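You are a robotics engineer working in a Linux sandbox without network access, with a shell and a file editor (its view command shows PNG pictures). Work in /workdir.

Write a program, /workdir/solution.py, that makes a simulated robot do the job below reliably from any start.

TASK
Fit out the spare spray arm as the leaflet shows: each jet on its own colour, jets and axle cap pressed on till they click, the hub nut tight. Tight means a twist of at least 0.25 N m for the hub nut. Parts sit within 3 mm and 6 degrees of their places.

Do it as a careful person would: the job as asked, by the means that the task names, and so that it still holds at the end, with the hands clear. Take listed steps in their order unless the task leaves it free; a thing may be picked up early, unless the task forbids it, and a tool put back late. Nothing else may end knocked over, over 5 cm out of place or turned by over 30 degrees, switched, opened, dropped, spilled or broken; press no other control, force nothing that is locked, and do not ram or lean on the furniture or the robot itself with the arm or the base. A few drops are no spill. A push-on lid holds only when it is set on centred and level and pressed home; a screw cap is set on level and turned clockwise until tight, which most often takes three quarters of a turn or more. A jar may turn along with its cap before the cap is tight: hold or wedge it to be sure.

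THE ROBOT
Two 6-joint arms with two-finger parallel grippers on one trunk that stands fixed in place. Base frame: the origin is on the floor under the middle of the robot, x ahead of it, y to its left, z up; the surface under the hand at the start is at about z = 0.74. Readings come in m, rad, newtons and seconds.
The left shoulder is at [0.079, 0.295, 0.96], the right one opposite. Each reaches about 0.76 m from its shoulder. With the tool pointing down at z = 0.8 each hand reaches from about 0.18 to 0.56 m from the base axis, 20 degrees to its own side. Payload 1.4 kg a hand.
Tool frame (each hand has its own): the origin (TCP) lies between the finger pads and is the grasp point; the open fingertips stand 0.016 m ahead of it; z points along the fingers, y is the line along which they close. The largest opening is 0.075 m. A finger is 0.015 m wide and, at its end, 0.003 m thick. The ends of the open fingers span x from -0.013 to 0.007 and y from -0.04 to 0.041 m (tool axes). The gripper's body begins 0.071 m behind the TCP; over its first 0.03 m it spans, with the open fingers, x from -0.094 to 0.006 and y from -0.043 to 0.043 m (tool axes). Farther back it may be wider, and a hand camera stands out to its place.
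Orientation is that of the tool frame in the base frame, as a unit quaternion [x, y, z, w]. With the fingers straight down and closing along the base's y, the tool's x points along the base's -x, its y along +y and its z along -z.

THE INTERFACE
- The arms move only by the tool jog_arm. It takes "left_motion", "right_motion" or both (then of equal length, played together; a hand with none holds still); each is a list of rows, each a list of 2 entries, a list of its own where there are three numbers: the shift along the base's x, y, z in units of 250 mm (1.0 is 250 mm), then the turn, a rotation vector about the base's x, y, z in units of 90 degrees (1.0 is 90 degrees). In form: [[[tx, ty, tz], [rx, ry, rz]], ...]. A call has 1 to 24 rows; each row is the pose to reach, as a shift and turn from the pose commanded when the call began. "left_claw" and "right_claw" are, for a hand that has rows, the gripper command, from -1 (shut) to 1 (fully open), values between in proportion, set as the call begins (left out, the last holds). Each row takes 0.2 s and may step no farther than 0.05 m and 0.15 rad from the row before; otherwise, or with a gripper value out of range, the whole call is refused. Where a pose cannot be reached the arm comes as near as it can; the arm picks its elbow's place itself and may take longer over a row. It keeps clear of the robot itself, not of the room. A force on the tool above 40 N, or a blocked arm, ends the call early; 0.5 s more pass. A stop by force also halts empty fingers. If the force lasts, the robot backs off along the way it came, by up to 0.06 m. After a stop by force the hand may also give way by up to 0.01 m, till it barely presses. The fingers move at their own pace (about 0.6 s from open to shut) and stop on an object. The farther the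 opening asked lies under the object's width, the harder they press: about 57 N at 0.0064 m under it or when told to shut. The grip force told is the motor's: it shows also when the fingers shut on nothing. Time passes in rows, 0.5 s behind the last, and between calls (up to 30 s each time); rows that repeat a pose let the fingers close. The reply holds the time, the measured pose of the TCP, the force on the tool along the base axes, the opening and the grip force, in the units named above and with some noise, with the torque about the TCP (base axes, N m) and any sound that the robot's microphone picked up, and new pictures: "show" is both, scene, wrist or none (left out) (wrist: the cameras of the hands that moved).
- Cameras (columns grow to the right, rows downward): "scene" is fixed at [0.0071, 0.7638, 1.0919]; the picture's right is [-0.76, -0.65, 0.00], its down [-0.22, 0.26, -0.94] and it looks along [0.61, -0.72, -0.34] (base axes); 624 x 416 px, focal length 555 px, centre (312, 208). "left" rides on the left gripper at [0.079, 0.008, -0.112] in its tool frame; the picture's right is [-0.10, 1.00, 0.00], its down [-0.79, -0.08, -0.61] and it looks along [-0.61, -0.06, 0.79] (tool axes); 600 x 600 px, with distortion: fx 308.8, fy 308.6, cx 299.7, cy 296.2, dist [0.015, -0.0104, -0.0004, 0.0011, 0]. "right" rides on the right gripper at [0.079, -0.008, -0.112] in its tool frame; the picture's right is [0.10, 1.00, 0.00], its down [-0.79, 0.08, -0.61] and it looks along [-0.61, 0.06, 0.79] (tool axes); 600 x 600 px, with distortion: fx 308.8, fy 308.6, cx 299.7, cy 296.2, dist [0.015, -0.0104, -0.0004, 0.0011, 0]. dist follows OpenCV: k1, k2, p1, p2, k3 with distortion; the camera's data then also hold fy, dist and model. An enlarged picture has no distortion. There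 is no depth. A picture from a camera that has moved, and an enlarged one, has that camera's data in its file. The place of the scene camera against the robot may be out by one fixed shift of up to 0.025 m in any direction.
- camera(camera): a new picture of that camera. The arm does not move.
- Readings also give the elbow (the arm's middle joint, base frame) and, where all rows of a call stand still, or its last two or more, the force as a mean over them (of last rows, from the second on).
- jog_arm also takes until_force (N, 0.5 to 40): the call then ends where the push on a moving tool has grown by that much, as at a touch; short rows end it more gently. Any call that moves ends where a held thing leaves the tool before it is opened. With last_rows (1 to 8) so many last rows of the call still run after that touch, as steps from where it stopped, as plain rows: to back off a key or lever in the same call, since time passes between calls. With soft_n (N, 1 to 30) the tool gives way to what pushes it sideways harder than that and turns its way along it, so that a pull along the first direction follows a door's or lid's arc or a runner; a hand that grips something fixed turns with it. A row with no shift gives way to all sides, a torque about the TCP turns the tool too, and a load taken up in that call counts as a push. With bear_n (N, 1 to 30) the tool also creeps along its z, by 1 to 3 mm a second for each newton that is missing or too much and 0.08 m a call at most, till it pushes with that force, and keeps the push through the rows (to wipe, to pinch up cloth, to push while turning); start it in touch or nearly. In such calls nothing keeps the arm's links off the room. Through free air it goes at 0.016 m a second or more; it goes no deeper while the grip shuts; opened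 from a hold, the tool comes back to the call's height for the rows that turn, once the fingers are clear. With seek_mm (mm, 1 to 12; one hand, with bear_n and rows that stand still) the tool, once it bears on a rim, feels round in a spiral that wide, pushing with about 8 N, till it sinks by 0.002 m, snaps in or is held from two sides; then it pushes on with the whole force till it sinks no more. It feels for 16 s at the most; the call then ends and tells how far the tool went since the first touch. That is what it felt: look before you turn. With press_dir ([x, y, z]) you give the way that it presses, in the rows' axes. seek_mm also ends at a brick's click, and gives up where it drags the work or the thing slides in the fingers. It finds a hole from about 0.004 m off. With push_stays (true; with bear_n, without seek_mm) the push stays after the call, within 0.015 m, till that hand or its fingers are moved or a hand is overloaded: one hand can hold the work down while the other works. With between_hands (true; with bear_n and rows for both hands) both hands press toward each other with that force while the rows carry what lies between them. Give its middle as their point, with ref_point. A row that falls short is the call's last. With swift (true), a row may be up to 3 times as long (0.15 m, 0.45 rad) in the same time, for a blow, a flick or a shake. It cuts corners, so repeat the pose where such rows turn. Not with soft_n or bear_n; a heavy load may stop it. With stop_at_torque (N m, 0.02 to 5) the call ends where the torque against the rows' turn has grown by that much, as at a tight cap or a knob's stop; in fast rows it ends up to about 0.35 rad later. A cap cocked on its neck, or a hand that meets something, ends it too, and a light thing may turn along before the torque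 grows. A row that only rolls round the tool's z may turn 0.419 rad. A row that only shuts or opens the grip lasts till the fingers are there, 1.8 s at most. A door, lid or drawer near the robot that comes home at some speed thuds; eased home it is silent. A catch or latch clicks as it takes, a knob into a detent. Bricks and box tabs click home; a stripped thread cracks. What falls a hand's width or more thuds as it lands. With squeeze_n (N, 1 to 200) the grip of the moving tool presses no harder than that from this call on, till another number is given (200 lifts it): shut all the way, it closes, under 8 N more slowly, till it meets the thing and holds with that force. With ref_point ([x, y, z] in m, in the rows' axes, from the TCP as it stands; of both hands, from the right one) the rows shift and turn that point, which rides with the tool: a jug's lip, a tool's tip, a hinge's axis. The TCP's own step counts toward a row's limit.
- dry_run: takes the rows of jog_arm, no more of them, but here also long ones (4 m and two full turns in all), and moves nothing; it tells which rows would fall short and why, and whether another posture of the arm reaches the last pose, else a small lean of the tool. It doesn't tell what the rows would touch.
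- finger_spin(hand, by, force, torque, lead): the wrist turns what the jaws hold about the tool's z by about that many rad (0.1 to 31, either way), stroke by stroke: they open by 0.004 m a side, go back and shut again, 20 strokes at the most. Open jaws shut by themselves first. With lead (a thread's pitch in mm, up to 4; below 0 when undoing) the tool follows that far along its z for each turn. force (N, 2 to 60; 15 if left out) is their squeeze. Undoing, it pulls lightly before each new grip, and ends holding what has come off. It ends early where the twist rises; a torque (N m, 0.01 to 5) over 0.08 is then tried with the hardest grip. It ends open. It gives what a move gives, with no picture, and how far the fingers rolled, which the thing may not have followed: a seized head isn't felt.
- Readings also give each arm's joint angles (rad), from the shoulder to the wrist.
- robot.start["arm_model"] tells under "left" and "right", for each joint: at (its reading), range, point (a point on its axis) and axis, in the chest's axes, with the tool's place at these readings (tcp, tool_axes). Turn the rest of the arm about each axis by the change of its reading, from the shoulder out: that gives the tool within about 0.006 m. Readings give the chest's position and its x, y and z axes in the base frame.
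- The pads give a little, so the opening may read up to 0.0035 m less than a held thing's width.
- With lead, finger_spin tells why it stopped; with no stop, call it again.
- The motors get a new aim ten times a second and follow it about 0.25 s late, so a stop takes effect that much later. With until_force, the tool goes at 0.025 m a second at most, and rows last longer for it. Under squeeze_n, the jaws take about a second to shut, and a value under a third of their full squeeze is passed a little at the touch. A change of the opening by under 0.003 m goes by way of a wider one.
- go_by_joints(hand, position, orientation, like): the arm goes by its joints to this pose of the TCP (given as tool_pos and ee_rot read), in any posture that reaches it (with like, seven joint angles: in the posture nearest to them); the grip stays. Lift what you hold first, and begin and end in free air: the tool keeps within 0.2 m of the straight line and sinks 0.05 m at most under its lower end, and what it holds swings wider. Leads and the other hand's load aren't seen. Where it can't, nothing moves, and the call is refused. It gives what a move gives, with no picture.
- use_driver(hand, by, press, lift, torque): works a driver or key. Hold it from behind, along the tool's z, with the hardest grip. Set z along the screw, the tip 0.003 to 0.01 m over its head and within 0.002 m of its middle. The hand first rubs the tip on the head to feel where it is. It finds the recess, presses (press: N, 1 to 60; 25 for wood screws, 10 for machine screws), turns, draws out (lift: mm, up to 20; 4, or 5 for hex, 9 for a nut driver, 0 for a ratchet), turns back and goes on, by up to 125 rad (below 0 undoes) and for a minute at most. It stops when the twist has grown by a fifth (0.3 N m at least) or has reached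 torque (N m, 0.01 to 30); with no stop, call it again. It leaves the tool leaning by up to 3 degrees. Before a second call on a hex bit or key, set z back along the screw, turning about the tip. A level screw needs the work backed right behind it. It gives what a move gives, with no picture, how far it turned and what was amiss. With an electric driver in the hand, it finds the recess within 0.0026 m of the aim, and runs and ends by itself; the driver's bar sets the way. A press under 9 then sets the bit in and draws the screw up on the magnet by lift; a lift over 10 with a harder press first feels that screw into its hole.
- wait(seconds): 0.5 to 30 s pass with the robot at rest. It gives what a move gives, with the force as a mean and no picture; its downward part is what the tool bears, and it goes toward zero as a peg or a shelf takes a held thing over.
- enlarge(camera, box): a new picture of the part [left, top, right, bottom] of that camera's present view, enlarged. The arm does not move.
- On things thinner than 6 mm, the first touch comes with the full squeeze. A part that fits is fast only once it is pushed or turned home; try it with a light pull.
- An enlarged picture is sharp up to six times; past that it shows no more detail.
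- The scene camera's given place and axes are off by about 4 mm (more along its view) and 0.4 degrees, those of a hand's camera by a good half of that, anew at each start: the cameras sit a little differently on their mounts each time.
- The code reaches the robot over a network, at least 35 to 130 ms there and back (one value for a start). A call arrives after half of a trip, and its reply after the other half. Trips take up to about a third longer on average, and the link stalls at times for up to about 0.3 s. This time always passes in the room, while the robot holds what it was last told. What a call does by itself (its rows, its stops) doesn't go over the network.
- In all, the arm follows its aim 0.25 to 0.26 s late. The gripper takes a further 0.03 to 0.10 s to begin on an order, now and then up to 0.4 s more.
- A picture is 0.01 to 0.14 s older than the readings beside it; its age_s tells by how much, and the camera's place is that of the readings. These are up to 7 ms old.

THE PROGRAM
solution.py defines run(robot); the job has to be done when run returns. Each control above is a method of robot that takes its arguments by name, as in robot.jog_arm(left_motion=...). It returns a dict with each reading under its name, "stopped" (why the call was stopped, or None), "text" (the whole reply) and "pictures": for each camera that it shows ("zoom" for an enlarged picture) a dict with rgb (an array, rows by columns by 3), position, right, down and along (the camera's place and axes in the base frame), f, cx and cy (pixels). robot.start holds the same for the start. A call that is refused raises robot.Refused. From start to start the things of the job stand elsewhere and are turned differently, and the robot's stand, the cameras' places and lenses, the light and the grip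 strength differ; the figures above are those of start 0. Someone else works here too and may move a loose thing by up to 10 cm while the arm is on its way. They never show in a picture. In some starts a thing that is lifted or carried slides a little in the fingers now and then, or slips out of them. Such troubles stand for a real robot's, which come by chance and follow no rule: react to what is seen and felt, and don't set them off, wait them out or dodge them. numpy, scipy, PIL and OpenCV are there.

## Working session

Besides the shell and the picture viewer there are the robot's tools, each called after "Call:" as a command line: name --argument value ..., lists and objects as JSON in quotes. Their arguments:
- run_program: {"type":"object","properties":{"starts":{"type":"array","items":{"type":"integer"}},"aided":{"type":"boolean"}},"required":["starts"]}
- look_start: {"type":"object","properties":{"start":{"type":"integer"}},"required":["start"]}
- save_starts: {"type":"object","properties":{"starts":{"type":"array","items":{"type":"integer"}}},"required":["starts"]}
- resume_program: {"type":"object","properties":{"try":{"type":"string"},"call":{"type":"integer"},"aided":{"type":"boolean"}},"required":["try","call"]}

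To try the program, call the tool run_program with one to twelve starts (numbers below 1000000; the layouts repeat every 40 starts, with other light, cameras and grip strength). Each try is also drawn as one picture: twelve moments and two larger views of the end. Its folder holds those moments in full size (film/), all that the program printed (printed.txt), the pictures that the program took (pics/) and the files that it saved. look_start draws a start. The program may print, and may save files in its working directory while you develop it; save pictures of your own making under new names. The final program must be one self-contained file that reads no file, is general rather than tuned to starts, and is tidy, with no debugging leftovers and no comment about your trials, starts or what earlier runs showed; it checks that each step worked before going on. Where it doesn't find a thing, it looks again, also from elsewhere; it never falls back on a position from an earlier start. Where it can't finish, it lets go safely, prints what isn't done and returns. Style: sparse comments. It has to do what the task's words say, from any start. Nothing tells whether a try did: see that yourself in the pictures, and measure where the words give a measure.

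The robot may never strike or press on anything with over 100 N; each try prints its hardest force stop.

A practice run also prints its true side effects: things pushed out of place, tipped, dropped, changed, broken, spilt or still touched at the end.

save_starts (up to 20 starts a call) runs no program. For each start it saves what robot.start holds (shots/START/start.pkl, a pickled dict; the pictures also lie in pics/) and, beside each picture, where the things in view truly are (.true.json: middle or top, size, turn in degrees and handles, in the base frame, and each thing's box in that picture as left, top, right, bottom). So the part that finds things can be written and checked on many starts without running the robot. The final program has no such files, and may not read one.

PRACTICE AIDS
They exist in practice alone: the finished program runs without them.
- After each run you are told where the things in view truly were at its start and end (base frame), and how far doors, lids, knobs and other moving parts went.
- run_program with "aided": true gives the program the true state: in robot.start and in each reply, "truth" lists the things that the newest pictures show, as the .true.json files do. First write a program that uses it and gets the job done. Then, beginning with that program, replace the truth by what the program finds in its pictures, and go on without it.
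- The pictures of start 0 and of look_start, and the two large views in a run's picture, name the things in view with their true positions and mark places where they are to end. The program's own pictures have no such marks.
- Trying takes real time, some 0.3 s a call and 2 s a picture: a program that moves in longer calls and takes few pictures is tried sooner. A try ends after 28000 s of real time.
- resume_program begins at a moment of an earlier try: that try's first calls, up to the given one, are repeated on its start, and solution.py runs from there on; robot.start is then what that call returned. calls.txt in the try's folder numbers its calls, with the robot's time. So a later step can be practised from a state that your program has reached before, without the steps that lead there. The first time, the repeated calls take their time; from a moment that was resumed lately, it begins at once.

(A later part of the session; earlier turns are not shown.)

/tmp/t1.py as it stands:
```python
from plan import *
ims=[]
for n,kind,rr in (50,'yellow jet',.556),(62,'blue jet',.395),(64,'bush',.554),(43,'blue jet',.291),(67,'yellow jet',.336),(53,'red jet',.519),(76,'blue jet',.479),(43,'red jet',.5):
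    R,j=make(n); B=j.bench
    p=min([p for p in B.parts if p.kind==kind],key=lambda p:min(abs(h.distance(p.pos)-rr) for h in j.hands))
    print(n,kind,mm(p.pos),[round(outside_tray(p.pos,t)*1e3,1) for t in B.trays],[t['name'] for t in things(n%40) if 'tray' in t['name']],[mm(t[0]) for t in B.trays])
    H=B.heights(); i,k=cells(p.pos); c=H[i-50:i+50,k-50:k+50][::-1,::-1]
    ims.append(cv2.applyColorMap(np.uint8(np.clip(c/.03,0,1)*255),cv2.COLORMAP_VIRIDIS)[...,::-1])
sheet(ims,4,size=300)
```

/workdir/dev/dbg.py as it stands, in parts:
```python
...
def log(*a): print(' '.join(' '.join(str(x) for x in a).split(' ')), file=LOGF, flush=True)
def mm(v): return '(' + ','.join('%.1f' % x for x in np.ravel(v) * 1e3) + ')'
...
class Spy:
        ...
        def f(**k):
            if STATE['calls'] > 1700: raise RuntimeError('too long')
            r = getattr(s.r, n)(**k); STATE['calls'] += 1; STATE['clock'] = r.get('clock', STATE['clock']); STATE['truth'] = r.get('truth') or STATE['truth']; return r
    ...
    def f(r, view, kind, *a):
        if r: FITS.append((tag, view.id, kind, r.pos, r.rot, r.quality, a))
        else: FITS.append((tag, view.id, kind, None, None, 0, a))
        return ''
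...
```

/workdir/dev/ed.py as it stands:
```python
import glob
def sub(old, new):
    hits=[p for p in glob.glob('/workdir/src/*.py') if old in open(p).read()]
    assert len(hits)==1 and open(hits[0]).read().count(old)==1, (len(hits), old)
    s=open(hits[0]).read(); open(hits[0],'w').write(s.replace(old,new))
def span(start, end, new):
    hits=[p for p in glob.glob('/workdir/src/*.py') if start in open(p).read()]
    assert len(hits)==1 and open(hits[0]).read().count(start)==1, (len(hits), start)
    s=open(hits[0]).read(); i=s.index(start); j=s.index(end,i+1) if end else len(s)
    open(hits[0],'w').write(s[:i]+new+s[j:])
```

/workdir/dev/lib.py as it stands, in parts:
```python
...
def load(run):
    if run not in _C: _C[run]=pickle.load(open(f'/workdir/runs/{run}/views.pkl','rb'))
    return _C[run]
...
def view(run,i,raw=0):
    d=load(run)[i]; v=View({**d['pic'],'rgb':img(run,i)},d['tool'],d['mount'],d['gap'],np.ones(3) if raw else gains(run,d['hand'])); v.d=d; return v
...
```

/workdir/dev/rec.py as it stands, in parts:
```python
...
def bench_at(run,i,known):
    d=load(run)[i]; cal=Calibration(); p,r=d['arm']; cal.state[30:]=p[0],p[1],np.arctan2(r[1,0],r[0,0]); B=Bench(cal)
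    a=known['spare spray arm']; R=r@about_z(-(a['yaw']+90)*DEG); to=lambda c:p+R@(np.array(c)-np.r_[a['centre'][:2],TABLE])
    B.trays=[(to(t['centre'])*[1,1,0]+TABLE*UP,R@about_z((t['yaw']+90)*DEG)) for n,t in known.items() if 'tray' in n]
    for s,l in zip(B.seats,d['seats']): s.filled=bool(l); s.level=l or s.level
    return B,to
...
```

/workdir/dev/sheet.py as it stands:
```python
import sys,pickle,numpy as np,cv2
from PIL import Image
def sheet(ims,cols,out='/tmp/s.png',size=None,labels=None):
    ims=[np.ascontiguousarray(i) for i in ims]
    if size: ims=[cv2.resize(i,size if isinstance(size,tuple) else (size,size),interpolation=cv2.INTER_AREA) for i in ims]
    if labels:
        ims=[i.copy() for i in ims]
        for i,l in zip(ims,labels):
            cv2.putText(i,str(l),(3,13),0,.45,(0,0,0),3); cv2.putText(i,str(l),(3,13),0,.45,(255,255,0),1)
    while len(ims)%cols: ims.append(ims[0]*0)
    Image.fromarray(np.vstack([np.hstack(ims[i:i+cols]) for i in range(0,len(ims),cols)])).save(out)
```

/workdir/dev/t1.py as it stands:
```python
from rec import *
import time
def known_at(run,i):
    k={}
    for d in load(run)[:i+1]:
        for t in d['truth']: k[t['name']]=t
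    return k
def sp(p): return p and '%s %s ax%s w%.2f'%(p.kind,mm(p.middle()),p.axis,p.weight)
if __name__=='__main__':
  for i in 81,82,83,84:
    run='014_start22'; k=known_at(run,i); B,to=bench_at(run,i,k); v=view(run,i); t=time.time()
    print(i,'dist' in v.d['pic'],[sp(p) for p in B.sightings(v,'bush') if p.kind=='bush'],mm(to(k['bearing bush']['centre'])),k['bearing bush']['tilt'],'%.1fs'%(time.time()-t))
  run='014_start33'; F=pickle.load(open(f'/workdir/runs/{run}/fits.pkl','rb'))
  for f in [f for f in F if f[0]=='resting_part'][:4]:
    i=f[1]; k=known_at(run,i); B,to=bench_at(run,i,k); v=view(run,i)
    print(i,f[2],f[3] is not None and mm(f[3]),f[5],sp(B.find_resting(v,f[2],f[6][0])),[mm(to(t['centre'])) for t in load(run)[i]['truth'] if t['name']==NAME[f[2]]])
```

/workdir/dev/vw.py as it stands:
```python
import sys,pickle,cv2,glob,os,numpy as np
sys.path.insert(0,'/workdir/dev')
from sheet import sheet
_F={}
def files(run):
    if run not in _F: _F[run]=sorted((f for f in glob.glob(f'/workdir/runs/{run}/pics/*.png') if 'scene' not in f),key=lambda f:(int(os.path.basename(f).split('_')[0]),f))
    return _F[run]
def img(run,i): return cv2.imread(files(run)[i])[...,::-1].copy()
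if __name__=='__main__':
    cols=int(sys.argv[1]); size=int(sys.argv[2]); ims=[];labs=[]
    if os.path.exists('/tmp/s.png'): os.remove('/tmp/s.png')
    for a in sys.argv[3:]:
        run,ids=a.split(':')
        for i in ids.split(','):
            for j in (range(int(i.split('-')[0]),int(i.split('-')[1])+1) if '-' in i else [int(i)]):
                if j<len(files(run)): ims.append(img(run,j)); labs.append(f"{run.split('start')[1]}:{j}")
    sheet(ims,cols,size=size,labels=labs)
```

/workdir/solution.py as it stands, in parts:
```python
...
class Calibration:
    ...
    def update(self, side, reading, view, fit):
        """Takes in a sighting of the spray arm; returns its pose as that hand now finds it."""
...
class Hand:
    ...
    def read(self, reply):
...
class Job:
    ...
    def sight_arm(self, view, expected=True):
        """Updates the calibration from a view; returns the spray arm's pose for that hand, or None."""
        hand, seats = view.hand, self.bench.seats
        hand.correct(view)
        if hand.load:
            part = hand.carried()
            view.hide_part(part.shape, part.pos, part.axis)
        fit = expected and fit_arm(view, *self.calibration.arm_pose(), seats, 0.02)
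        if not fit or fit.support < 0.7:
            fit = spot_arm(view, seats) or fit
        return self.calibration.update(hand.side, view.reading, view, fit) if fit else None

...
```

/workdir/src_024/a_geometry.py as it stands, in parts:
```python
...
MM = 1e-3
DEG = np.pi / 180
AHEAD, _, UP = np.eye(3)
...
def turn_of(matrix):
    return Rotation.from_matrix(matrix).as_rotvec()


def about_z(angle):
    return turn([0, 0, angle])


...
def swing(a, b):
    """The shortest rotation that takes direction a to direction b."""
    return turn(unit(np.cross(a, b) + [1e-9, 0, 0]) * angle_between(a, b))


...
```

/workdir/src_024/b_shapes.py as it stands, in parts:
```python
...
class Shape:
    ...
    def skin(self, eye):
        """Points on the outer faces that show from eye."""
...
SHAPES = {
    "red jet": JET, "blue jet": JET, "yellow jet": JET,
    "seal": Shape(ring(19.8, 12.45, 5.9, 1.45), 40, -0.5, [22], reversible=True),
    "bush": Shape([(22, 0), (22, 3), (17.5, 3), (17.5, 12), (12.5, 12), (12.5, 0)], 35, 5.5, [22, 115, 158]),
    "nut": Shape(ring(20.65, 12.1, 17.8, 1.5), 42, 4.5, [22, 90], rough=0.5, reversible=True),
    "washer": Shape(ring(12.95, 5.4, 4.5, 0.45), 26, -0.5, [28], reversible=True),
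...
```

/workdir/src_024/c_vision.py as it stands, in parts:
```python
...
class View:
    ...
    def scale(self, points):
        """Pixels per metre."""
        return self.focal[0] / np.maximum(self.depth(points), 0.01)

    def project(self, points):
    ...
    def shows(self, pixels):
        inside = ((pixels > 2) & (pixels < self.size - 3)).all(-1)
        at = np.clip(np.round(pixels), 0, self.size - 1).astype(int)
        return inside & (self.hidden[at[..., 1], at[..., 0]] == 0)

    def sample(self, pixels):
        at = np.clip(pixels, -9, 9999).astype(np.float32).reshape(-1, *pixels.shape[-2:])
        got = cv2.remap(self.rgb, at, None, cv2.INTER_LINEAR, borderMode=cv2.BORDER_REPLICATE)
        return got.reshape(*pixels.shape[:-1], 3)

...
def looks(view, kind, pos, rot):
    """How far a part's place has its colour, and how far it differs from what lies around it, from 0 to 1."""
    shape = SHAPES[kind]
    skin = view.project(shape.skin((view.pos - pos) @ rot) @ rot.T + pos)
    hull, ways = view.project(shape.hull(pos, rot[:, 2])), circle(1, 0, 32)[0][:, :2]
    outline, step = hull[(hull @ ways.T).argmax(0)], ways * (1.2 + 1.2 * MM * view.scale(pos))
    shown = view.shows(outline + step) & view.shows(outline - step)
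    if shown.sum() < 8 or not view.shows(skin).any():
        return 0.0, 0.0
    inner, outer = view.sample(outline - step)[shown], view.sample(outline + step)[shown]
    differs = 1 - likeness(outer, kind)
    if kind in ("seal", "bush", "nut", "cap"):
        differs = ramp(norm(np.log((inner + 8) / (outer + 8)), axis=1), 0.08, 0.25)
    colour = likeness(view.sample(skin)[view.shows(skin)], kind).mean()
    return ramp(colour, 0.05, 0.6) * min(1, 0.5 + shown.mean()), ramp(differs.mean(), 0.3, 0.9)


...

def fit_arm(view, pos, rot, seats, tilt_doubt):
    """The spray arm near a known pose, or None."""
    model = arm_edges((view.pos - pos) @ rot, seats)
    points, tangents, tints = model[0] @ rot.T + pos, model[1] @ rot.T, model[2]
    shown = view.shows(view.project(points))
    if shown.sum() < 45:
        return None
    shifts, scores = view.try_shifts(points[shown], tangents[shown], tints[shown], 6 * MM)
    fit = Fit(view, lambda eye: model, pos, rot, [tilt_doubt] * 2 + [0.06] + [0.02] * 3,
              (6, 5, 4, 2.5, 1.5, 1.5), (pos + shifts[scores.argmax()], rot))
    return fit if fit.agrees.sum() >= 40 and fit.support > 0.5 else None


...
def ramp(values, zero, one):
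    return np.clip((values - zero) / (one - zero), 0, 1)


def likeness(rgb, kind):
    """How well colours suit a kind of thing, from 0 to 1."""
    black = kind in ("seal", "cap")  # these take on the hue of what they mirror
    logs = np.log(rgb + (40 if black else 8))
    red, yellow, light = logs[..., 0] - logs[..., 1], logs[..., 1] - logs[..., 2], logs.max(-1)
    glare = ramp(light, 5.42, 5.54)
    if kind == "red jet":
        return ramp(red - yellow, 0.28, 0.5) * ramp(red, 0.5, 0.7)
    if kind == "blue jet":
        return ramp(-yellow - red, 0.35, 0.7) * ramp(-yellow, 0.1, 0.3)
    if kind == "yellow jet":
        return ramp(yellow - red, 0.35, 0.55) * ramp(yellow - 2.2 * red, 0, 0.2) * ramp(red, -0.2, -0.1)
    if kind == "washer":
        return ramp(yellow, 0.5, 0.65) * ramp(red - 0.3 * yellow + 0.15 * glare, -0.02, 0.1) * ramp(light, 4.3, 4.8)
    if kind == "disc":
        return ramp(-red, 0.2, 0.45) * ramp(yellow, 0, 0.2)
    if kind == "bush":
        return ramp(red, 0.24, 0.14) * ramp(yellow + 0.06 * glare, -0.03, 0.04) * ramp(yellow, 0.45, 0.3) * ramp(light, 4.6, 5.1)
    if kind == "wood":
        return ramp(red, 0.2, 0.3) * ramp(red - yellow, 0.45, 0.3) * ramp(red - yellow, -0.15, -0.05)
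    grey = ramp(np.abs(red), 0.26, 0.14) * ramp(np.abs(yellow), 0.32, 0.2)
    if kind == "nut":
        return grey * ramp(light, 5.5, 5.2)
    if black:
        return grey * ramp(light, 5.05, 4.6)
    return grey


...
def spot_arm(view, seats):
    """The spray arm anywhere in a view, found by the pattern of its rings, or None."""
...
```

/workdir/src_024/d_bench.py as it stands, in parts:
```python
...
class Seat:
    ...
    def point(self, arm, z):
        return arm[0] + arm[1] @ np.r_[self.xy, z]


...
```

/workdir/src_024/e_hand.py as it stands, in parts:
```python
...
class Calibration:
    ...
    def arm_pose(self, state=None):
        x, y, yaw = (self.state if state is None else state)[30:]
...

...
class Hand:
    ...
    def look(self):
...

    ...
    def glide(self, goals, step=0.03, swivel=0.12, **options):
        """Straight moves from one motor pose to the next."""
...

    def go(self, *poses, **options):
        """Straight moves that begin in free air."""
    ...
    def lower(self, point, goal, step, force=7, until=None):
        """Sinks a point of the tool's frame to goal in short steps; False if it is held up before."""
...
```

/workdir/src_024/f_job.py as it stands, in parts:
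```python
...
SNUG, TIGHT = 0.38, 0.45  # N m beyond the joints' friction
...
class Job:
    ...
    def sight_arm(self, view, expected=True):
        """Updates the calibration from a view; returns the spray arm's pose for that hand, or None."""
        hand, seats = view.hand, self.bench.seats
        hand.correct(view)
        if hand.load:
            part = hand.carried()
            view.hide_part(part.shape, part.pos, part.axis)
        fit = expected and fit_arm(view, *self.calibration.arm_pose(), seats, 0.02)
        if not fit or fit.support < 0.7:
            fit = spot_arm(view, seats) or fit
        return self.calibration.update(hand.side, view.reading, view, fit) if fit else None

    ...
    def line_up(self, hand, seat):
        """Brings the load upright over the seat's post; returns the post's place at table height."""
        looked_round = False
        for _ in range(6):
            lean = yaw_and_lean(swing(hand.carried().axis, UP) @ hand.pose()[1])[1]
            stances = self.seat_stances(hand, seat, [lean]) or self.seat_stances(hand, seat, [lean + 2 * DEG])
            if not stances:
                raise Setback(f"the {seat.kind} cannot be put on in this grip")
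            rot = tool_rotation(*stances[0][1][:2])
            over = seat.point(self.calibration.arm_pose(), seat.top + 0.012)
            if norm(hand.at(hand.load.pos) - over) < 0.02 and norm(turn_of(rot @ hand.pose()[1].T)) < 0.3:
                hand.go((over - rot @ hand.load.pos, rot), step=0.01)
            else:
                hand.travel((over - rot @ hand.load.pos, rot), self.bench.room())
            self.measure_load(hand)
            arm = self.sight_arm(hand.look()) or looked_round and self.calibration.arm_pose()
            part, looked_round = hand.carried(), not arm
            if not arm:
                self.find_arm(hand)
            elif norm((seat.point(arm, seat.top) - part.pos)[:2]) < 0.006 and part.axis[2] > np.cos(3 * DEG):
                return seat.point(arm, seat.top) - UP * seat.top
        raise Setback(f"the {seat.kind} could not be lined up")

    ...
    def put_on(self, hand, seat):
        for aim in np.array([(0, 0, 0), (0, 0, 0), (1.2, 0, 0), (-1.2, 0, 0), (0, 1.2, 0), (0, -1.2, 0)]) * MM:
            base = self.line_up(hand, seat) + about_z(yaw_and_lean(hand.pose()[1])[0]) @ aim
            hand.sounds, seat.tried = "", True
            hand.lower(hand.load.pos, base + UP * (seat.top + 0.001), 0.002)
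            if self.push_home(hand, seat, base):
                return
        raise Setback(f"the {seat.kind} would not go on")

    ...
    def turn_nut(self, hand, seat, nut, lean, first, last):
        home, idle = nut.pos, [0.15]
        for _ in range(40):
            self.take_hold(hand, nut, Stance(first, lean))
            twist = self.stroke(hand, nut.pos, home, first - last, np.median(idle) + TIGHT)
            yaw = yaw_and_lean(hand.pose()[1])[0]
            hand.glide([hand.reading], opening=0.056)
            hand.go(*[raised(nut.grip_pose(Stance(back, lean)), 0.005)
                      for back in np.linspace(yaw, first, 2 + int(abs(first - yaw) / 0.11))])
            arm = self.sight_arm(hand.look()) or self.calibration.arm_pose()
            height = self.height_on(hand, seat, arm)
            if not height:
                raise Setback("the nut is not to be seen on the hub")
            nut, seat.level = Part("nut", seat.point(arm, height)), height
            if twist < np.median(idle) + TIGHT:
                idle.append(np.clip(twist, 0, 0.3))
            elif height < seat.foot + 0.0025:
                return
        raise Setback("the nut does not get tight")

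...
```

```bash
cd /workdir; export OMP_NUM_THREADS=1 OPENBLAS_NUM_THREADS=1; python3 dev/vw.py 4 400 024_start17:101,103,104,70 024_start12:104,105 024_start24:100,101
```

```text
(no output)
```

View /tmp/s.png

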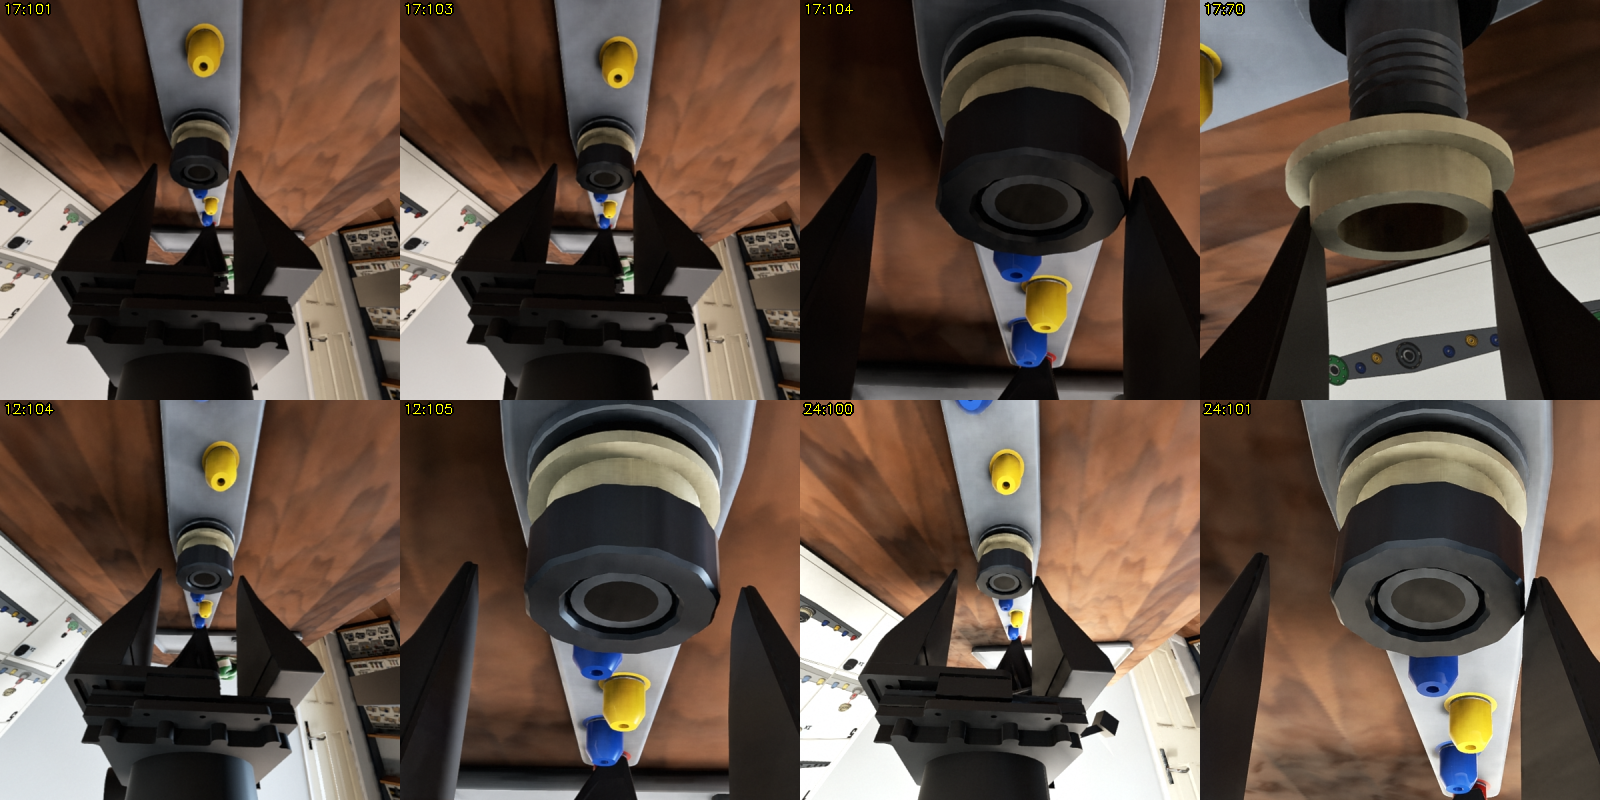

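```bash
cd /workdir; cat dev/lg.sh; n=$(grep -n "push_home R seat\[cap" runs/024_start4/log.txt | head -1 | cut -d: -f1); sed -n "$((n-18)),$((n+20))p" runs/024_start4/log.txt | sed -E 's/ M\([-0-9.,]*\)//; s/ gap\([-0-9.]*\)//' | cut -c1-150
```

```text
#!/bin/bash
# lg.sh RUN 'from' 'to' [width] : part of a log
sed -E "s/,? ?'stops so far[^']*'//; s/ +\[\]$//; s/ lag(\([^)]*\)) \([^)]*\)/ lag\1/; s/ M\([^)]*\)//" /workdir/runs/$1/log.txt | awk "/$2/{f=1} f{print} f&&/$3/&&NR>n+1&&s{exit} f{s=1}" | cut -c1-${4:-220}
	 r 865.7 n13 (494.8,-244.8,821.3) (7.8,4.5) lag(-3.4,-2.0,2.4) (0.1,0.2,0.4) F(-5.9,-1.3,-0.3)   
  held_part v124 cap (496.1,-244.6,801.5) (4.4,-2.7,1000.0) = fit(495.3,-244.6,801.9)(0.01,-0.00,1.00) s0.95 n62 q0.97 
 measure_load R = None cap(1.1,0.1,19.4)(-0.09,-0.00,-1.00) w1.00
 sight_arm v125 = [(507.4,-91.1,739.7) R(0.0,0.1,-3.1)] 
	 r 866.7 n1 (496.0,-243.0,817.8) (7.8,4.3) lag(-4.9,-2.4,0.7) (0.1,0.5,0.4) F(-8.7,-0.5,0.3)   
	 r 867.5 n1 (498.8,-242.4,815.2) (7.8,4.5) lag(-3.9,-3.0,0.2) (0.1,0.2,0.4) F(-7.7,-1.4,-0.8)   
	 r 868.2 n1 (499.7,-241.0,813.2) (7.8,4.4) lag(-3.1,-2.4,0.1) (0.0,0.4,0.4) F(-7.2,-1.6,0.7)   
	 r 869.0 n1 (499.8,-241.1,811.4) (7.8,4.4) lag(-2.6,-2.5,0.3) (0.0,0.4,0.4) F(-2.6,-0.7,0.8)   
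	 r 869.8 n1 (499.2,-240.7,809.5) (7.8,4.3) lag(-2.8,-2.0,0.3) (-0.0,0.5,0.4) F(1.6,-0.6,0.7)   
	 r 870.5 n1 (499.9,-240.7,807.6) (7.8,4.5) lag(-2.0,-1.9,0.5) (0.0,0.2,0.4) F(4.8,0.0,1.5)   
	 r 871.3 n1 (499.4,-240.6,804.8) (7.8,4.5) lag(-1.9,-1.6,0.7) (0.0,0.2,0.4) F(1.0,-0.4,1.7)   
	 r 872.0 n1 (499.3,-240.9,803.7) (7.7,4.4) lag(-1.8,-1.7,2.5) (0.0,0.4,0.3) F(2.3,0.9,6.3)   
	 r 872.8 n1 (499.2,-241.1,803.2) (7.7,4.4) lag(-1.7,-1.8,5.0) (0.0,0.4,0.3) F(5.0,-0.8,9.1)   
  foot_height R (499.4,-240.9,739.6) = 0.046 (0.2,-0.1,44.1)
  foot_height R (499.4,-240.9,739.6) = 0.046 (0.2,-0.1,44.1)
	 r 873.6 n1 (499.1,-241.8,804.2) (7.7,5.0) lag(0.0,-0.7,1.7) (0.1,-0.2,0.3) F(6.2,0.9,3.8)   
  foot_height R (499.4,-240.9,739.6) = 0.046 (0.3,-0.7,45.1)
	 r 874.5 n2 (495.8,-241.8,808.7) (7.8,4.2) lag(-3.4,-0.6,-2.9) (0.1,0.6,0.4) F(7.2,1.5,-1.7)   
 push_home R seat[cap -150] (499.4,-240.9,739.6) = False TRUE(-2.3,-3.5,49.5) tilt1 yaw55 arm(514.0,-94.0)-4
	 r 875.4 n1 (495.6,-243.0,814.8) (7.7,4.2) lag(-3.7,-1.1,-3.9) (-0.0,0.8,0.2) F(-1.5,0.1,-2.8)   
  held_part v126 cap (496.0,-242.9,795.4) (13.8,0.5,999.9) = fit(495.9,-242.8,795.4)(0.01,-0.00,1.00) s0.98 n64 q0.99 
 measure_load R = None cap(1.1,0.1,19.3)(-0.09,-0.00,-1.00) w1.00
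 sight_arm v127 = [(507.8,-90.9,740.3) R(0.0,0.0,-3.0)] 
	 r 876.5 n1 (498.4,-241.6,816.1) (7.8,4.8) lag(-3.2,-1.0,-0.4) (0.1,0.2,0.3) F(4.1,0.9,0.4)   
	 r 877.3 n1 (497.6,-241.4,814.5) (7.8,4.4) lag(-4.7,-1.2,-0.1) (-0.0,0.6,0.3) F(-6.5,-1.0,0.1)   
	 r 878.1 n1 (499.4,-240.8,812.7) (7.8,4.5) lag(-4.0,-1.0,0.1) (-0.0,0.5,0.3) F(-6.9,-1.1,0.8)   
	 r 878.8 n1 (500.4,-240.6,811.3) (7.8,4.5) lag(-3.1,-0.7,0.7) (-0.0,0.5,0.3) F(-3.8,-0.8,1.2)   
	 r 879.6 n1 (499.1,-241.1,809.1) (7.8,4.5) lag(-3.8,-1.1,0.5) (-0.0,0.5,0.3) F(2.3,0.2,0.7)   
	 r 880.4 n1 (499.9,-241.0,807.9) (7.8,4.5) lag(-3.2,-1.2,0.8) (-0.0,0.5,0.3) F(-8.1,-0.8,0.1)   
	 r 881.1 n1 (500.8,-240.5,805.6) (7.8,4.6) lag(-2.0,-0.9,1.6) (0.1,0.4,0.3) F(3.4,0.1,0.8)   
	 r 881.9 n1 (500.0,-241.0,803.5) (7.8,4.9) lag(-2.0,-1.1,2.5) (0.1,0.1,0.3) F(6.5,0.0,6.4)   
	 r 882.6 n1 (499.9,-241.4,803.2) (7.8,4.8) lag(-1.7,-1.6,5.2) (0.1,0.2,0.3) F(5.5,0.7,10.7)   
  foot_height R (499.9,-240.7,740.3) = 0.046 (0.5,-0.5,43.6)
  foot_height R (499.9,-240.7,740.3) = 0.046 (0.5,-0.5,43.6)
	 r 883.4 n1 (499.7,-241.7,803.9) (7.7,5.2) lag(-0.1,-0.3,1.3) (0.1,-0.2,0.2) F(6.9,1.1,5.6)   
  foot_height R (499.9,-240.7,740.3) = 0.046 (0.5,-0.8,44.3)
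	 r 884.4 n2 (496.7,-242.1,809.1) (7.7,4.4) lag(-3.1,-0.6,-3.1) (-0.0,0.6,0.2) F(3.4,0.2,-2.8)   
 push_home R seat[cap -150] (499.9,-240.7,740.3) = False TRUE(-1.4,-2.5,49.5) tilt0 yaw55 arm(514.0,-94.0)-4
	 r 885.2 n1 (496.2,-241.9,814.7) (7.7,4.3) lag(-3.2,-0.4,-3.9) (-0.0,0.7,0.1) F(0.6,0.1,-2.6)   
```

```bash
cd /workdir; for k in seal washer; do n=$(grep -n "push_home R seat\[$k" runs/024_start65/log.txt | head -1 | cut -d: -f1); sed -n "$((n-17)),$((n+1))p" runs/024_start65/log.txt | sed -E 's/ M\([-0-9.,]*\)//; s/ gap\([-0-9.]*\)//' | cut -c1-150; done
```

```text
	 r 432.9 n3 (450.2,137.0,787.4) (49.8,25.2) lag(0.3,0.0,-2.4) (0.2,-0.1,0.1) F(6.5,8.2,-1.3)   
	 r 440.4 n31 (506.7,-162.8,820.7) (7.2,24.8) lag(-1.8,-0.6,-1.3) (-0.2,0.3,0.2) F(5.8,1.6,-1.1)   
  held_part v67 seal (509.8,-162.5,804.0) (5.4,3.2,1000.0) = fit(509.1,-162.7,804.1)(-0.00,0.01,1.00) s1.00 n85 q1.00 
 measure_load R = None seal(4.8,-0.1,16.1)(-0.42,0.00,-0.91) w1.00
 sight_arm v68 = [(512.7,-162.5,740.5) R(-0.0,-0.1,-0.1)] 
	 r 441.4 n1 (508.7,-162.3,820.9) (7.1,25.1) lag(-1.8,-0.3,1.0) (-0.1,0.1,0.1) F(-4.0,-1.9,1.1)   
	 r 442.2 n1 (509.1,-162.5,818.2) (7.1,25.1) lag(-2.2,-0.3,0.3) (-0.1,0.1,0.1) F(-3.6,-1.4,0.0)   
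	 r 442.9 n1 (510.3,-163.3,816.2) (7.0,25.1) lag(-1.6,-1.1,0.3) (-0.1,0.1,-0.0) F(-3.8,-0.9,1.3)   
	 r 443.7 n1 (510.1,-162.6,814.9) (7.1,25.2) lag(-1.6,-0.8,1.0) (-0.0,-0.0,0.1) F(-2.1,-0.4,2.3)   
	 r 444.5 n1 (510.4,-162.8,812.8) (7.1,25.1) lag(-1.3,-1.0,0.9) (-0.0,0.1,0.1) F(0.3,0.4,2.1)   
	 r 445.2 n1 (510.5,-162.2,811.6) (7.1,25.2) lag(-1.0,-0.5,1.1) (-0.0,-0.0,0.1) F(0.5,0.8,2.2)   
	 r 446.0 n1 (510.1,-162.6,808.9) (7.1,25.2) lag(-1.1,-0.6,1.4) (-0.0,-0.0,0.1) F(1.0,0.8,2.1)   
	 r 446.8 n1 (510.0,-163.1,807.8) (7.0,25.2) lag(-1.2,-1.1,3.3) (0.0,-0.0,-0.0) F(-2.9,-0.5,7.6)   
  foot_height R (512.6,-162.4,740.5) = 0.053 (-0.1,-0.5,50.6)
	 r 447.5 n1 (508.6,-163.8,806.0) (7.0,25.1) lag(-1.4,-0.7,-1.0) (-0.1,0.1,-0.0) F(3.1,2.8,1.1)   
  foot_height R (512.6,-162.4,740.5) = 0.049 (-1.5,-1.2,48.9)
	 r 448.7 n3 (509.4,-163.8,816.1) (7.0,25.3) lag(-0.6,-0.7,-2.9) (0.0,-0.1,-0.0) F(0.7,0.9,-3.5)   
 push_home R seat[seal 0] (512.6,-162.4,740.5) = False TRUE(0.0,0.0,58.1) tilt1 yaw-133 arm(516.0,-164.0)0
	 r 449.5 n1 (509.3,-163.5,819.7) (7.1,25.2) lag(0.1,-1.5,-2.1) (0.0,-0.3,0.1) F(2.2,0.9,-3.8)   
 measure_load R = None washer(1.6,-0.1,15.5)(-0.09,0.00,-1.00) w1.00
 sight_arm v118 = [(511.6,-163.7,739.4) R(-0.2,-0.1,-3.0)] 
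	 r 822.9 n1 (502.7,-311.9,812.5) (-0.4,5.0) lag(-1.6,1.2,0.4) (0.4,-0.1,1.1) F(-7.4,1.0,0.4)   
	 r 823.6 n1 (503.5,-312.7,811.1) (-0.6,5.0) lag(-1.5,1.2,1.0) (0.4,-0.1,0.8) F(-8.8,0.5,0.3)   
	 r 824.5 n1 (504.3,-313.5,809.0) (-0.6,5.0) lag(-0.9,0.8,1.0) (0.4,-0.1,0.8) F(0.7,0.2,2.0)   
	 r 825.2 n1 (504.3,-313.9,807.7) (-0.7,5.0) lag(-0.6,0.3,1.7) (0.4,-0.1,0.7) F(-0.4,0.2,1.4)   
	 r 826.0 n1 (503.6,-313.5,805.4) (-0.7,5.0) lag(-1.1,0.4,1.3) (0.4,-0.1,0.7) F(-0.6,0.6,1.4)   
	 r 826.8 n1 (503.2,-313.4,802.3) (-0.7,4.7) lag(-1.6,0.5,0.1) (0.4,0.1,0.7) F(-6.5,1.2,0.9)   
	 r 827.5 n1 (504.0,-313.3,800.1) (-0.6,5.0) lag(-1.3,0.5,0.9) (0.4,-0.1,0.8) F(0.2,0.3,1.4)   
	 r 828.3 n1 (503.6,-313.4,797.2) (-0.6,4.9) lag(-1.6,0.4,1.0) (0.4,0.0,0.8) F(-5.3,0.9,1.2)   
	 r 829.0 n1 (504.3,-314.2,794.3) (-0.7,5.0) lag(-1.1,-0.5,1.1) (0.4,-0.1,0.7) F(-0.4,-0.1,1.4)   
	 r 829.8 n1 (504.3,-313.8,793.5) (-0.7,4.9) lag(-0.8,-0.5,3.3) (0.4,0.0,0.7) F(-5.9,0.4,5.4)   
	 r 830.6 n1 (503.9,-313.5,792.8) (-0.6,4.9) lag(-1.0,-0.5,5.6) (0.4,0.0,0.8) F(0.5,-0.4,8.7)   
  foot_height R (503.6,-313.3,739.9) = 0.039 (-0.0,-0.1,37.3)
	 r 831.3 n1 (504.4,-313.7,793.8) (-0.7,5.0) lag(0.5,-0.2,1.4) (0.3,-0.1,0.7) F(6.7,0.5,4.2)   
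  foot_height R (503.6,-313.3,739.9) = 0.039 (0.5,-0.4,38.3)
	 r 832.7 n4 (502.3,-313.7,804.4) (-0.6,4.7) lag(-1.6,-0.1,-3.7) (0.4,0.1,0.8) F(-1.6,0.6,-1.7)   
 push_home R seat[washer -150] (503.6,-313.3,739.9) = False TRUE(-1.1,-1.3,47.8) tilt0 yaw-83 arm(514.0,-164.0)-3
	 r 833.5 n1 (502.1,-312.1,811.7) (-0.5,5.0) lag(-1.3,-0.2,-2.9) (0.4,-0.0,1.1) F(7.5,-0.7,-2.1)   
```

```bash
cd /workdir; cat runs/02[34]_*/log.txt | grep -E "^ +push_home" | sed -E 's/.*seat\[(red |blue |yellow )?([a-z]*) .*= (True|False).*/\2 \3/' | sort | uniq -c; echo; grep -h -B1 -E "push_home.*= False" runs/02[34]_*/log.txt | grep -v '^--' | paste - - >/dev/null; for f in runs/02[34]_*/log.txt; do awk -v f=$(basename $(dirname $f)) '/foot_height/{if(!h)h=$5} /push_home/{ if($0~/False/) printf "%s %s %s %s; ", f,$2,$3,h; h=""}' $f; done; echo; cat dev/col.py | head -30
```

```text
     22 bush True
      4 cap False
     20 cap True
      1 disc False
     22 disc True
      4 jet False
    166 jet True
     22 nut True
      7 seal False
     23 seal True
     11 washer False
     22 washer True

023_start11 R seat[yellow 0.031; 023_start11 R seat[yellow 0.031; 023_start11 R seat[seal 0.026; 023_start11 R seat[seal 0.026; 023_start11 R seat[seal 0.026; 023_start25 L seat[blue 0.027; 023_start25 R seat[washer 0.039; 023_start25 R seat[washer 0.040; 023_start25 R seat[washer 0.040; 023_start3 R seat[washer 0.040; 023_start9 R seat[disc 0.040; 024_start12 R seat[washer 0.040; 024_start12 R seat[washer 0.040; 024_start17 R seat[washer 0.041; 024_start24 R seat[washer 0.040; 024_start4 R seat[red 0.026; 024_start4 L seat[seal 0.054; 024_start4 R seat[cap 0.046; 024_start4 R seat[cap 0.046; 024_start4 R seat[cap 0.046; 024_start4 R seat[cap 0.046; 024_start65 R seat[seal 0.053; 024_start65 R seat[seal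 0.052; 024_start65 R seat[seal 0.053; 024_start65 R seat[washer 0.039; 024_start65 R seat[washer 0.040; 024_start65 R seat[washer 0.040; 
# colour statistics of parts in the runs' views -> /tmp/col.pkl
from t1 import *
def one(run):
    V=load(run); known={}; out=[]; cnt=collections.Counter()
    for i,d in enumerate(V):
        for t in d['truth']: known[t['name']]=t
        if i<7 or 9<i<15 or i>260 or 'spare spray arm' not in known: continue
        B,to=bench_at(run,i,known); v=view(run,i); wide='dist' in d['pic']; base=dict(run=run,i=i,hand=d['hand'],wide=wide,mean=v.rgb.mean((0,1)),pc=np.percentile(v.rgb.mean(-1),[50,90,99]))
        if d['load']:
            k,p,a=d['load']; v0=v.without([],0); P,R=v.tool; v.hide_part(SHAPES[k],P+R@p,R@a)
        if wide:
            pos,rot=d['arm']; b=grid([-.01,.01],[-.175,-.125,-.08,-.035,.04,.05,.095,.135,.175],[DECK])@rot.T+pos; px=v.project(b)[v.sees(b)]
            if len(px)>7: out.append(dict(base,kind='arm',rgb=v.sample(px)))
        for t in d['truth']:
            if t['name'] in K and t['tilt']<5 and t['centre'][2]<.759:
                k=K[t['name']]; sh=SHAPES[k]; c=to(t['centre']); foot=c-UP*sh.height/2
                if cnt[k,d['hand'],wide]>7 or v.scale(c)<800 or not v.shows(v.project(c+circle(sh.radius+.003,0,12)[0])).all() or v.depth(c)<.05: continue
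                w=v.without(B.walls_before(v,foot),MM); f=fit_part(w,k,foot,UP,.004,[.005]*3+[.02,.02,.003],k not in('seal','washer'))
                if f.support<.7: continue
                cnt[k,d['hand'],wide]+=1; px=v.project(sh.skin((v.pos-f.pos)@f.rot)@f.rot.T+f.pos); ar=v.project(f.pos+circle(sh.radius+.016,0,24)[0])
                out.append(dict(base,kind=k,rgb=v.sample(px)[w.shows(px)],around=v.sample(ar)[v.shows(ar)],sup=f.support,col=f.colour,dis=f.distinct,tray=t['centre'][2]-sh.height/2>.742,px=v.project(c),scale=v.scale(c)))
    return out
if __name__=='__main__':
    runs=[r.split('/')[-1] for a in sys.argv[1].split(',') for r in sorted(glob.glob(f'/workdir/runs/{a}_*'))]
    cv2.setNumThreads(1); pickle.dump(sum(multiprocessing.Pool(2).map(one,runs,1),[]),open('/tmp/col.pkl','wb'))
```

```bash
cd /workdir/dev; export OMP_NUM_THREADS=1 OPENBLAS_NUM_THREADS=1
cat > t4.py <<'EOF'
from t1 import *
def one(run):
    out=[]
    for tag,i,kind,pos,rot,q,a in pickle.load(open(f'/workdir/runs/{run}/fits.pkl','rb')):
        if kind!=sys.argv[1] or 'dist' in load(run)[i]['pic']: continue
        if pos is None:
            if tag!='held_part': continue
            pos,rot=a[0],swing(UP,a[1])
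        v=view(run,i); px=v.project(SHAPES[kind].skin((v.pos-pos)@rot)@rot.T+pos); L=np.log(v.sample(px)[v.shows(px)]+8)
        out.append((run,i,tag[:4],np.median(L[:,0]-L[:,1]),np.median(L[:,1]-L[:,2]),np.median(L.max(1)),looks(v,kind,pos,rot)[0]))
    return out
runs=[r.split('/')[-1] for r in sorted(glob.glob('/workdir/runs/02[34]_*'))]
O=sum(map(one,runs),[]); A=np.array([o[3:] for o in O]); print(len(O)); print(np.percentile(A,[0,5,50,95,100],axis=0))
for o in sorted(O,key=lambda o:o[6])[:8]: print(o[:3],np.array(o[3:]))
EOF
python3 t4.py bush; time python3 exam.py 024 | cut -c1-150
```

```text
70
[[0.   0.04 4.77 0.48]
 [0.01 0.08 5.03 1.  ]
 [0.04 0.13 5.36 1.  ]
 [0.07 0.21 5.57 1.  ]
 [0.1  0.26 5.57 1.  ]]
('024_start17', 70, 'held') [0.1  0.26 4.77 0.48]
('023_start10', 67, 'rest') [0.03 0.11 5.45 1.  ]
('023_start10', 68, 'held') [0.04 0.14 5.33 1.  ]
('023_start10', 71, 'part') [0.03 0.09 5.43 1.  ]
('023_start19', 72, 'rest') [0.02 0.12 5.57 1.  ]
('023_start19', 73, 'held') [0.02 0.13 5.51 1.  ]
('023_start19', 76, 'part') [0.   0.07 5.55 1.  ]
('023_start22', 78, 'rest') [0.05 0.11 5.53 1.  ]
rest red jet 34 none 0 low [0.96 0.97 0.97 0.98 0.98] moved [0.09 0.  ]
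rest blue jet 40 none 0 low [0.94 0.96 0.97 0.97 0.97] moved [0.04 0.02]
rest yellow jet 24 none 0 low [0.93 0.97 0.98 0.98 0.98] moved [0.01 0.  ]
rest seal 12 none 0 low [0.98 0.99 1.   1.   1.  ] moved [0. 0.]
rest bush 13 none 0 low [0.91 0.93 0.93 0.94 0.95] moved [0.02 0.02]
rest nut 14 none 0 low [0.96 0.97 0.98 0.98 0.98] moved [0.1  0.03]
rest washer 12 none 0 low [0.98 0.99 1.   1.   1.  ] moved [0. 0.]
rest disc 12 none 0 low [0.96 0.97 0.98 0.98 0.98] moved [0.05 0.01]
rest cap 14 none 0 low [0.94 0.95 0.95 0.96 0.96] moved [0.02 0.  ]
held red jet 25 none 0 low [0.93 0.95 0.95 0.96 0.96] moved [0. 0.]
held blue jet 36 none 0 low [0.79 0.86 0.9  0.91 0.93] moved [0.01 0.01]
held yellow jet 24 none 0 low [0.78 0.89 0.93 0.93 0.94] moved [0. 0.]
held seal 16 none 0 low [0.96 0.96 0.96 0.97 0.97] moved [0. 0.]
held bush 13 none 1 low [0.8  0.83 0.86 0.91 0.91] moved [0. 0.]
held nut 13 none 0 low [0.98 0.99 1.   1.   1.  ] moved [0. 0.]
held washer 20 none 0 low [0.95 0.96 0.96 0.96 0.97] moved [0.11 0.01]
held disc 12 none 0 low [0.75 0.94 0.95 0.98 0.98] moved [0. 0.]
held cap 15 none 0 low [0.95 0.96 0.96 0.97 0.97] moved [0. 0.]
part red jet 24 none 0 low [0.93 0.93 0.93 0.94 0.94] moved [0.06 0.05]
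part blue jet 36 none 0 low [0.9  0.91 0.94 0.94 0.94] moved [0.05 0.01]
part yellow jet 24 none 0 low [0.88 0.89 0.89 0.9  0.9 ] moved [0.15 0.05]
part seal 12 none 0 low [0.87 0.88 0.9  0.91 0.91] moved [0. 0.]
part bush 12 none 0 low [0.8  0.84 0.87 0.88 0.91] moved [0. 0.]
part nut 48 none 0 low [0.98 0.98 0.99 0.99 0.99] moved [0.11 0.07]
part washer 12 none 0 low [0.99 0.99 0.99 0.99 1.  ] moved [0.08 0.01]
part disc 12 none 0 low [0.94 0.99 0.99 0.99 0.99] moved [0. 0.]
part cap 12 none 0 low [0.88 0.94 0.95 0.95 0.95] moved [0.03 0.01]
 024_start11 39 held blue jet d3 tilt1 was 0.79 [0.79 0.91 0.88 1.   0.27]
 024_start16 71 part bush d1 tilt0 was 0.80 [0.8  0.71 1.   1.   0.17]
 024_start17 70 held bush d2 tilt0 was 0.00 None
 024_start24 44 held yellow jet d3 tilt0 was 0.78 [0.78 1.   0.78 1.   0.26]
 024_start36 72 held bush d1 tilt0 was 0.80 [0.8  0.71 1.   1.   0.11]
 024_start4 118 held disc d4 tilt1 was 0.75 [0.75 0.7  1.   1.   0.52]
real	0m38.167s
user	1m11.265s
sys	0m0.648s
```

```bash
cd /workdir/dev; export OMP_NUM_THREADS=1 OPENBLAS_NUM_THREADS=1
cat > /tmp/e1.py <<'EOF'
import sys; sys.path.insert(0,'/workdir/dev')
from ed import *
sub('ramp(yellow, 0.45, 0.3) * ramp(light, 4.6, 5.1)','ramp(yellow, 0.45, 0.3) * ramp(light, 4.4, 4.95)')
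sub('''    return ramp(colour, 0.05, 0.6) * min''','''    enough = 0.4 if view.scale(pos) > 3500 else 0.6
    return ramp(colour, 0.05, enough) * min''')
sub('def fit_arm(view, pos, rot, seats, tilt_doubt):','def fit_arm(view, pos, rot, seats, tilt_doubt, doubt=6 * MM):')
sub('tints[shown], 6 * MM)','tints[shown], doubt)')
sub('''        fit = expected and fit_arm(view, *self.calibration.arm_pose(), seats, 0.02)
        if not fit or fit.support < 0.7:
            fit = spot_arm(view, seats) or fit
''','''        pos, rot = self.calibration.arm_pose()
        fit = expected and fit_arm(view, pos, rot, seats, 0.02)
        if not fit or fit.support < 0.7:
            nudged = [fit_arm(view, pos, about_z(yaw * DEG) @ rot, seats, 0.02, 0.012) for yaw in (-4, 0, 4) if expected]
            fit = spot_arm(view, seats) or max((f for f in nudged if f and f.support > 0.7), key=lambda f: f.support, default=fit)
''')
sub('''            hand.glide([hand.reading], opening=0.056)
            hand.go(''','''            hand.glide([hand.reading], opening=0.056)
            if twist < np.median(idle) + TIGHT:
                idle.append(np.clip(twist, 0, 0.3))
            elif seat.level < seat.foot + 0.003:
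                return
            hand.go(''')
sub('''            if twist < np.median(idle) + TIGHT:
                idle.append(np.clip(twist, 0, 0.3))
            elif height < seat.foot + 0.0025:
                return
''','')
sub('''                return seat.point(arm, seat.top) - UP * seat.top
''','''                hand.lower(hand.load.pos, seat.point(arm, seat.top + 0.005), 0.002)
                return seat.point(self.sight_arm(hand.look()) or arm, seat.top) - UP * seat.top
''')
sub('[(0, 0, 0), (0, 0, 0), (1.2, 0, 0), (-1.2, 0, 0), (0, 1.2, 0), (0, -1.2, 0)]','[(0, 0, 0), (0, 0, 0), (1, 0, 0), (-1, 0, 0), (0, 1, 0), (0, -1, 0)]')
EOF
python3 /tmp/e1.py
cat > t5.py <<'EOF'
from t1 import *
for run,i in ('024_start17',103),('024_start17',109),('024_start17',121),('024_start12',104),('024_start24',100),('024_start24',98):
    k=known_at(run,i); B,to=bench_at(run,i,k); v=view(run,i); pos,rot=B.calibration.arm_pose()
    fs=[fit_arm(v,pos,rot,B.seats,.02)]+[fit_arm(v,pos,about_z(y*DEG)@rot,B.seats,.02,.012) for y in (-4,0,4)]
    print(run,i,[f and (mm(f.pos-pos).tolist(),round(turn_of(f.rot@rot.T)[2]/DEG,1),round(f.support,2),f.agrees.sum()) for f in fs])
EOF
python3 t5.py | sed 's/np.float64//g; s/np.int64//g'; grep -h -E 'sight_arm v[0-9]{2,3} = None' -B1 -A1 ../runs/024_start{11,38,12}/log.txt | cut -c1-100 | head -40
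```

```text
024_start17 103 [None, None, None, None]
024_start17 109 [None, ([-4.4, 2.4, -0.5], (-3.6), (0.62), (159)), None, None]
024_start17 121 [None, ([-7.0, 3.2, -0.2], (-4.0), (0.59), (154)), None, None]
024_start12 104 [None, ([-4.3, 2.1, -0.6], (-3.5), (0.67), (172)), None, None]
024_start24 100 [None, ([-5.0, 2.9, -0.7], (-3.9), (0.68), (181)), None, None]
024_start24 98 [([0.1, -0.0, -1.1], (-0.5), (0.66), (172)), None, ([0.1, -0.0, -1.0], (-0.5), (0.66), (173)), None]
 sight_arm v11 = [(396.8,-135.9,740.0) R(-0.0,0.0,-1.0)] 
 sight_arm v12 = None 
 sight_arm v13 = None 
 sight_arm v14 = None 
	 l 62.3 n11 (391.0,-86.0,863.6) (-47.9,21.1) lag(0.0,-0.6,1.2) (0.0,-0.1,0.4) F(0.4,-0.4,1.8) M(0.0
--
 sight_arm v11 = [(449.6,51.1,740.2) R(-0.0,-0.0,0.2)] 
 sight_arm v12 = None 
 sight_arm v13 = None 
 sight_arm v14 = None 
	 l 59.4 n11 (453.2,83.4,840.6) (-27.8,6.0) lag(1.7,-0.2,1.9) (0.2,-0.1,0.2) F(-0.7,-0.4,2.1) M(0.03
--
 sight_arm v12 = [(502.7,-16.7,739.8) R(0.1,-0.0,0.3)] 
 sight_arm v13 = None 
 sight_arm v14 = [(503.2,-17.3,740.5) R(-0.0,-0.1,0.3)] 
--
	 r 684.2 n3 (505.7,-20.9,806.0) (82.1,24.7) lag(-1.6,0.4,1.8) (-0.2,0.4,0.1) F(-8.0,-3.6,-0.9) M(-0
  sight_arm v104 = None 
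   part_on_post v105 nut (507.9,-17.9,778.0) 0.015 = None 
--
	 r 749.1 n2 (500.6,-20.5,805.5) (82.2,24.4) lag(-1.5,-1.4,1.2) (-0.5,0.1,-0.4) F(-5.7,-2.9,0.1) M(0
  sight_arm v110 = None 
   part_on_post v111 nut (503.5,-16.1,778.0) 0.015 = fit(502.9,-16.1,780.1)(-0.02,-0.00,1.00) s0.77 
```

```bash
cd /workdir; cat > /tmp/e1.py <<'EOF'
import sys; sys.path.insert(0,'/workdir/dev')
from ed import *
span('''            nudged = [fit_arm(''','''        return self.calibration.update(''','''            fits = [fit] + [fit_arm(view, pos, about_z(by * DEG) @ rot, seats, 0.02, 0.012) for by in (-3, 0, 3) if expected]
            fit = spot_arm(view, seats) or max(filter(None, fits), key=lambda f: f.support, default=None)
''')
EOF
python3 /tmp/e1.py; cat src/*.py dev/dbg.py > solution.py; rm -rf src_025; cp -r src src_025; python3 -c "import ast;ast.parse(open('solution.py').read())"
```

```text
(no output)
```

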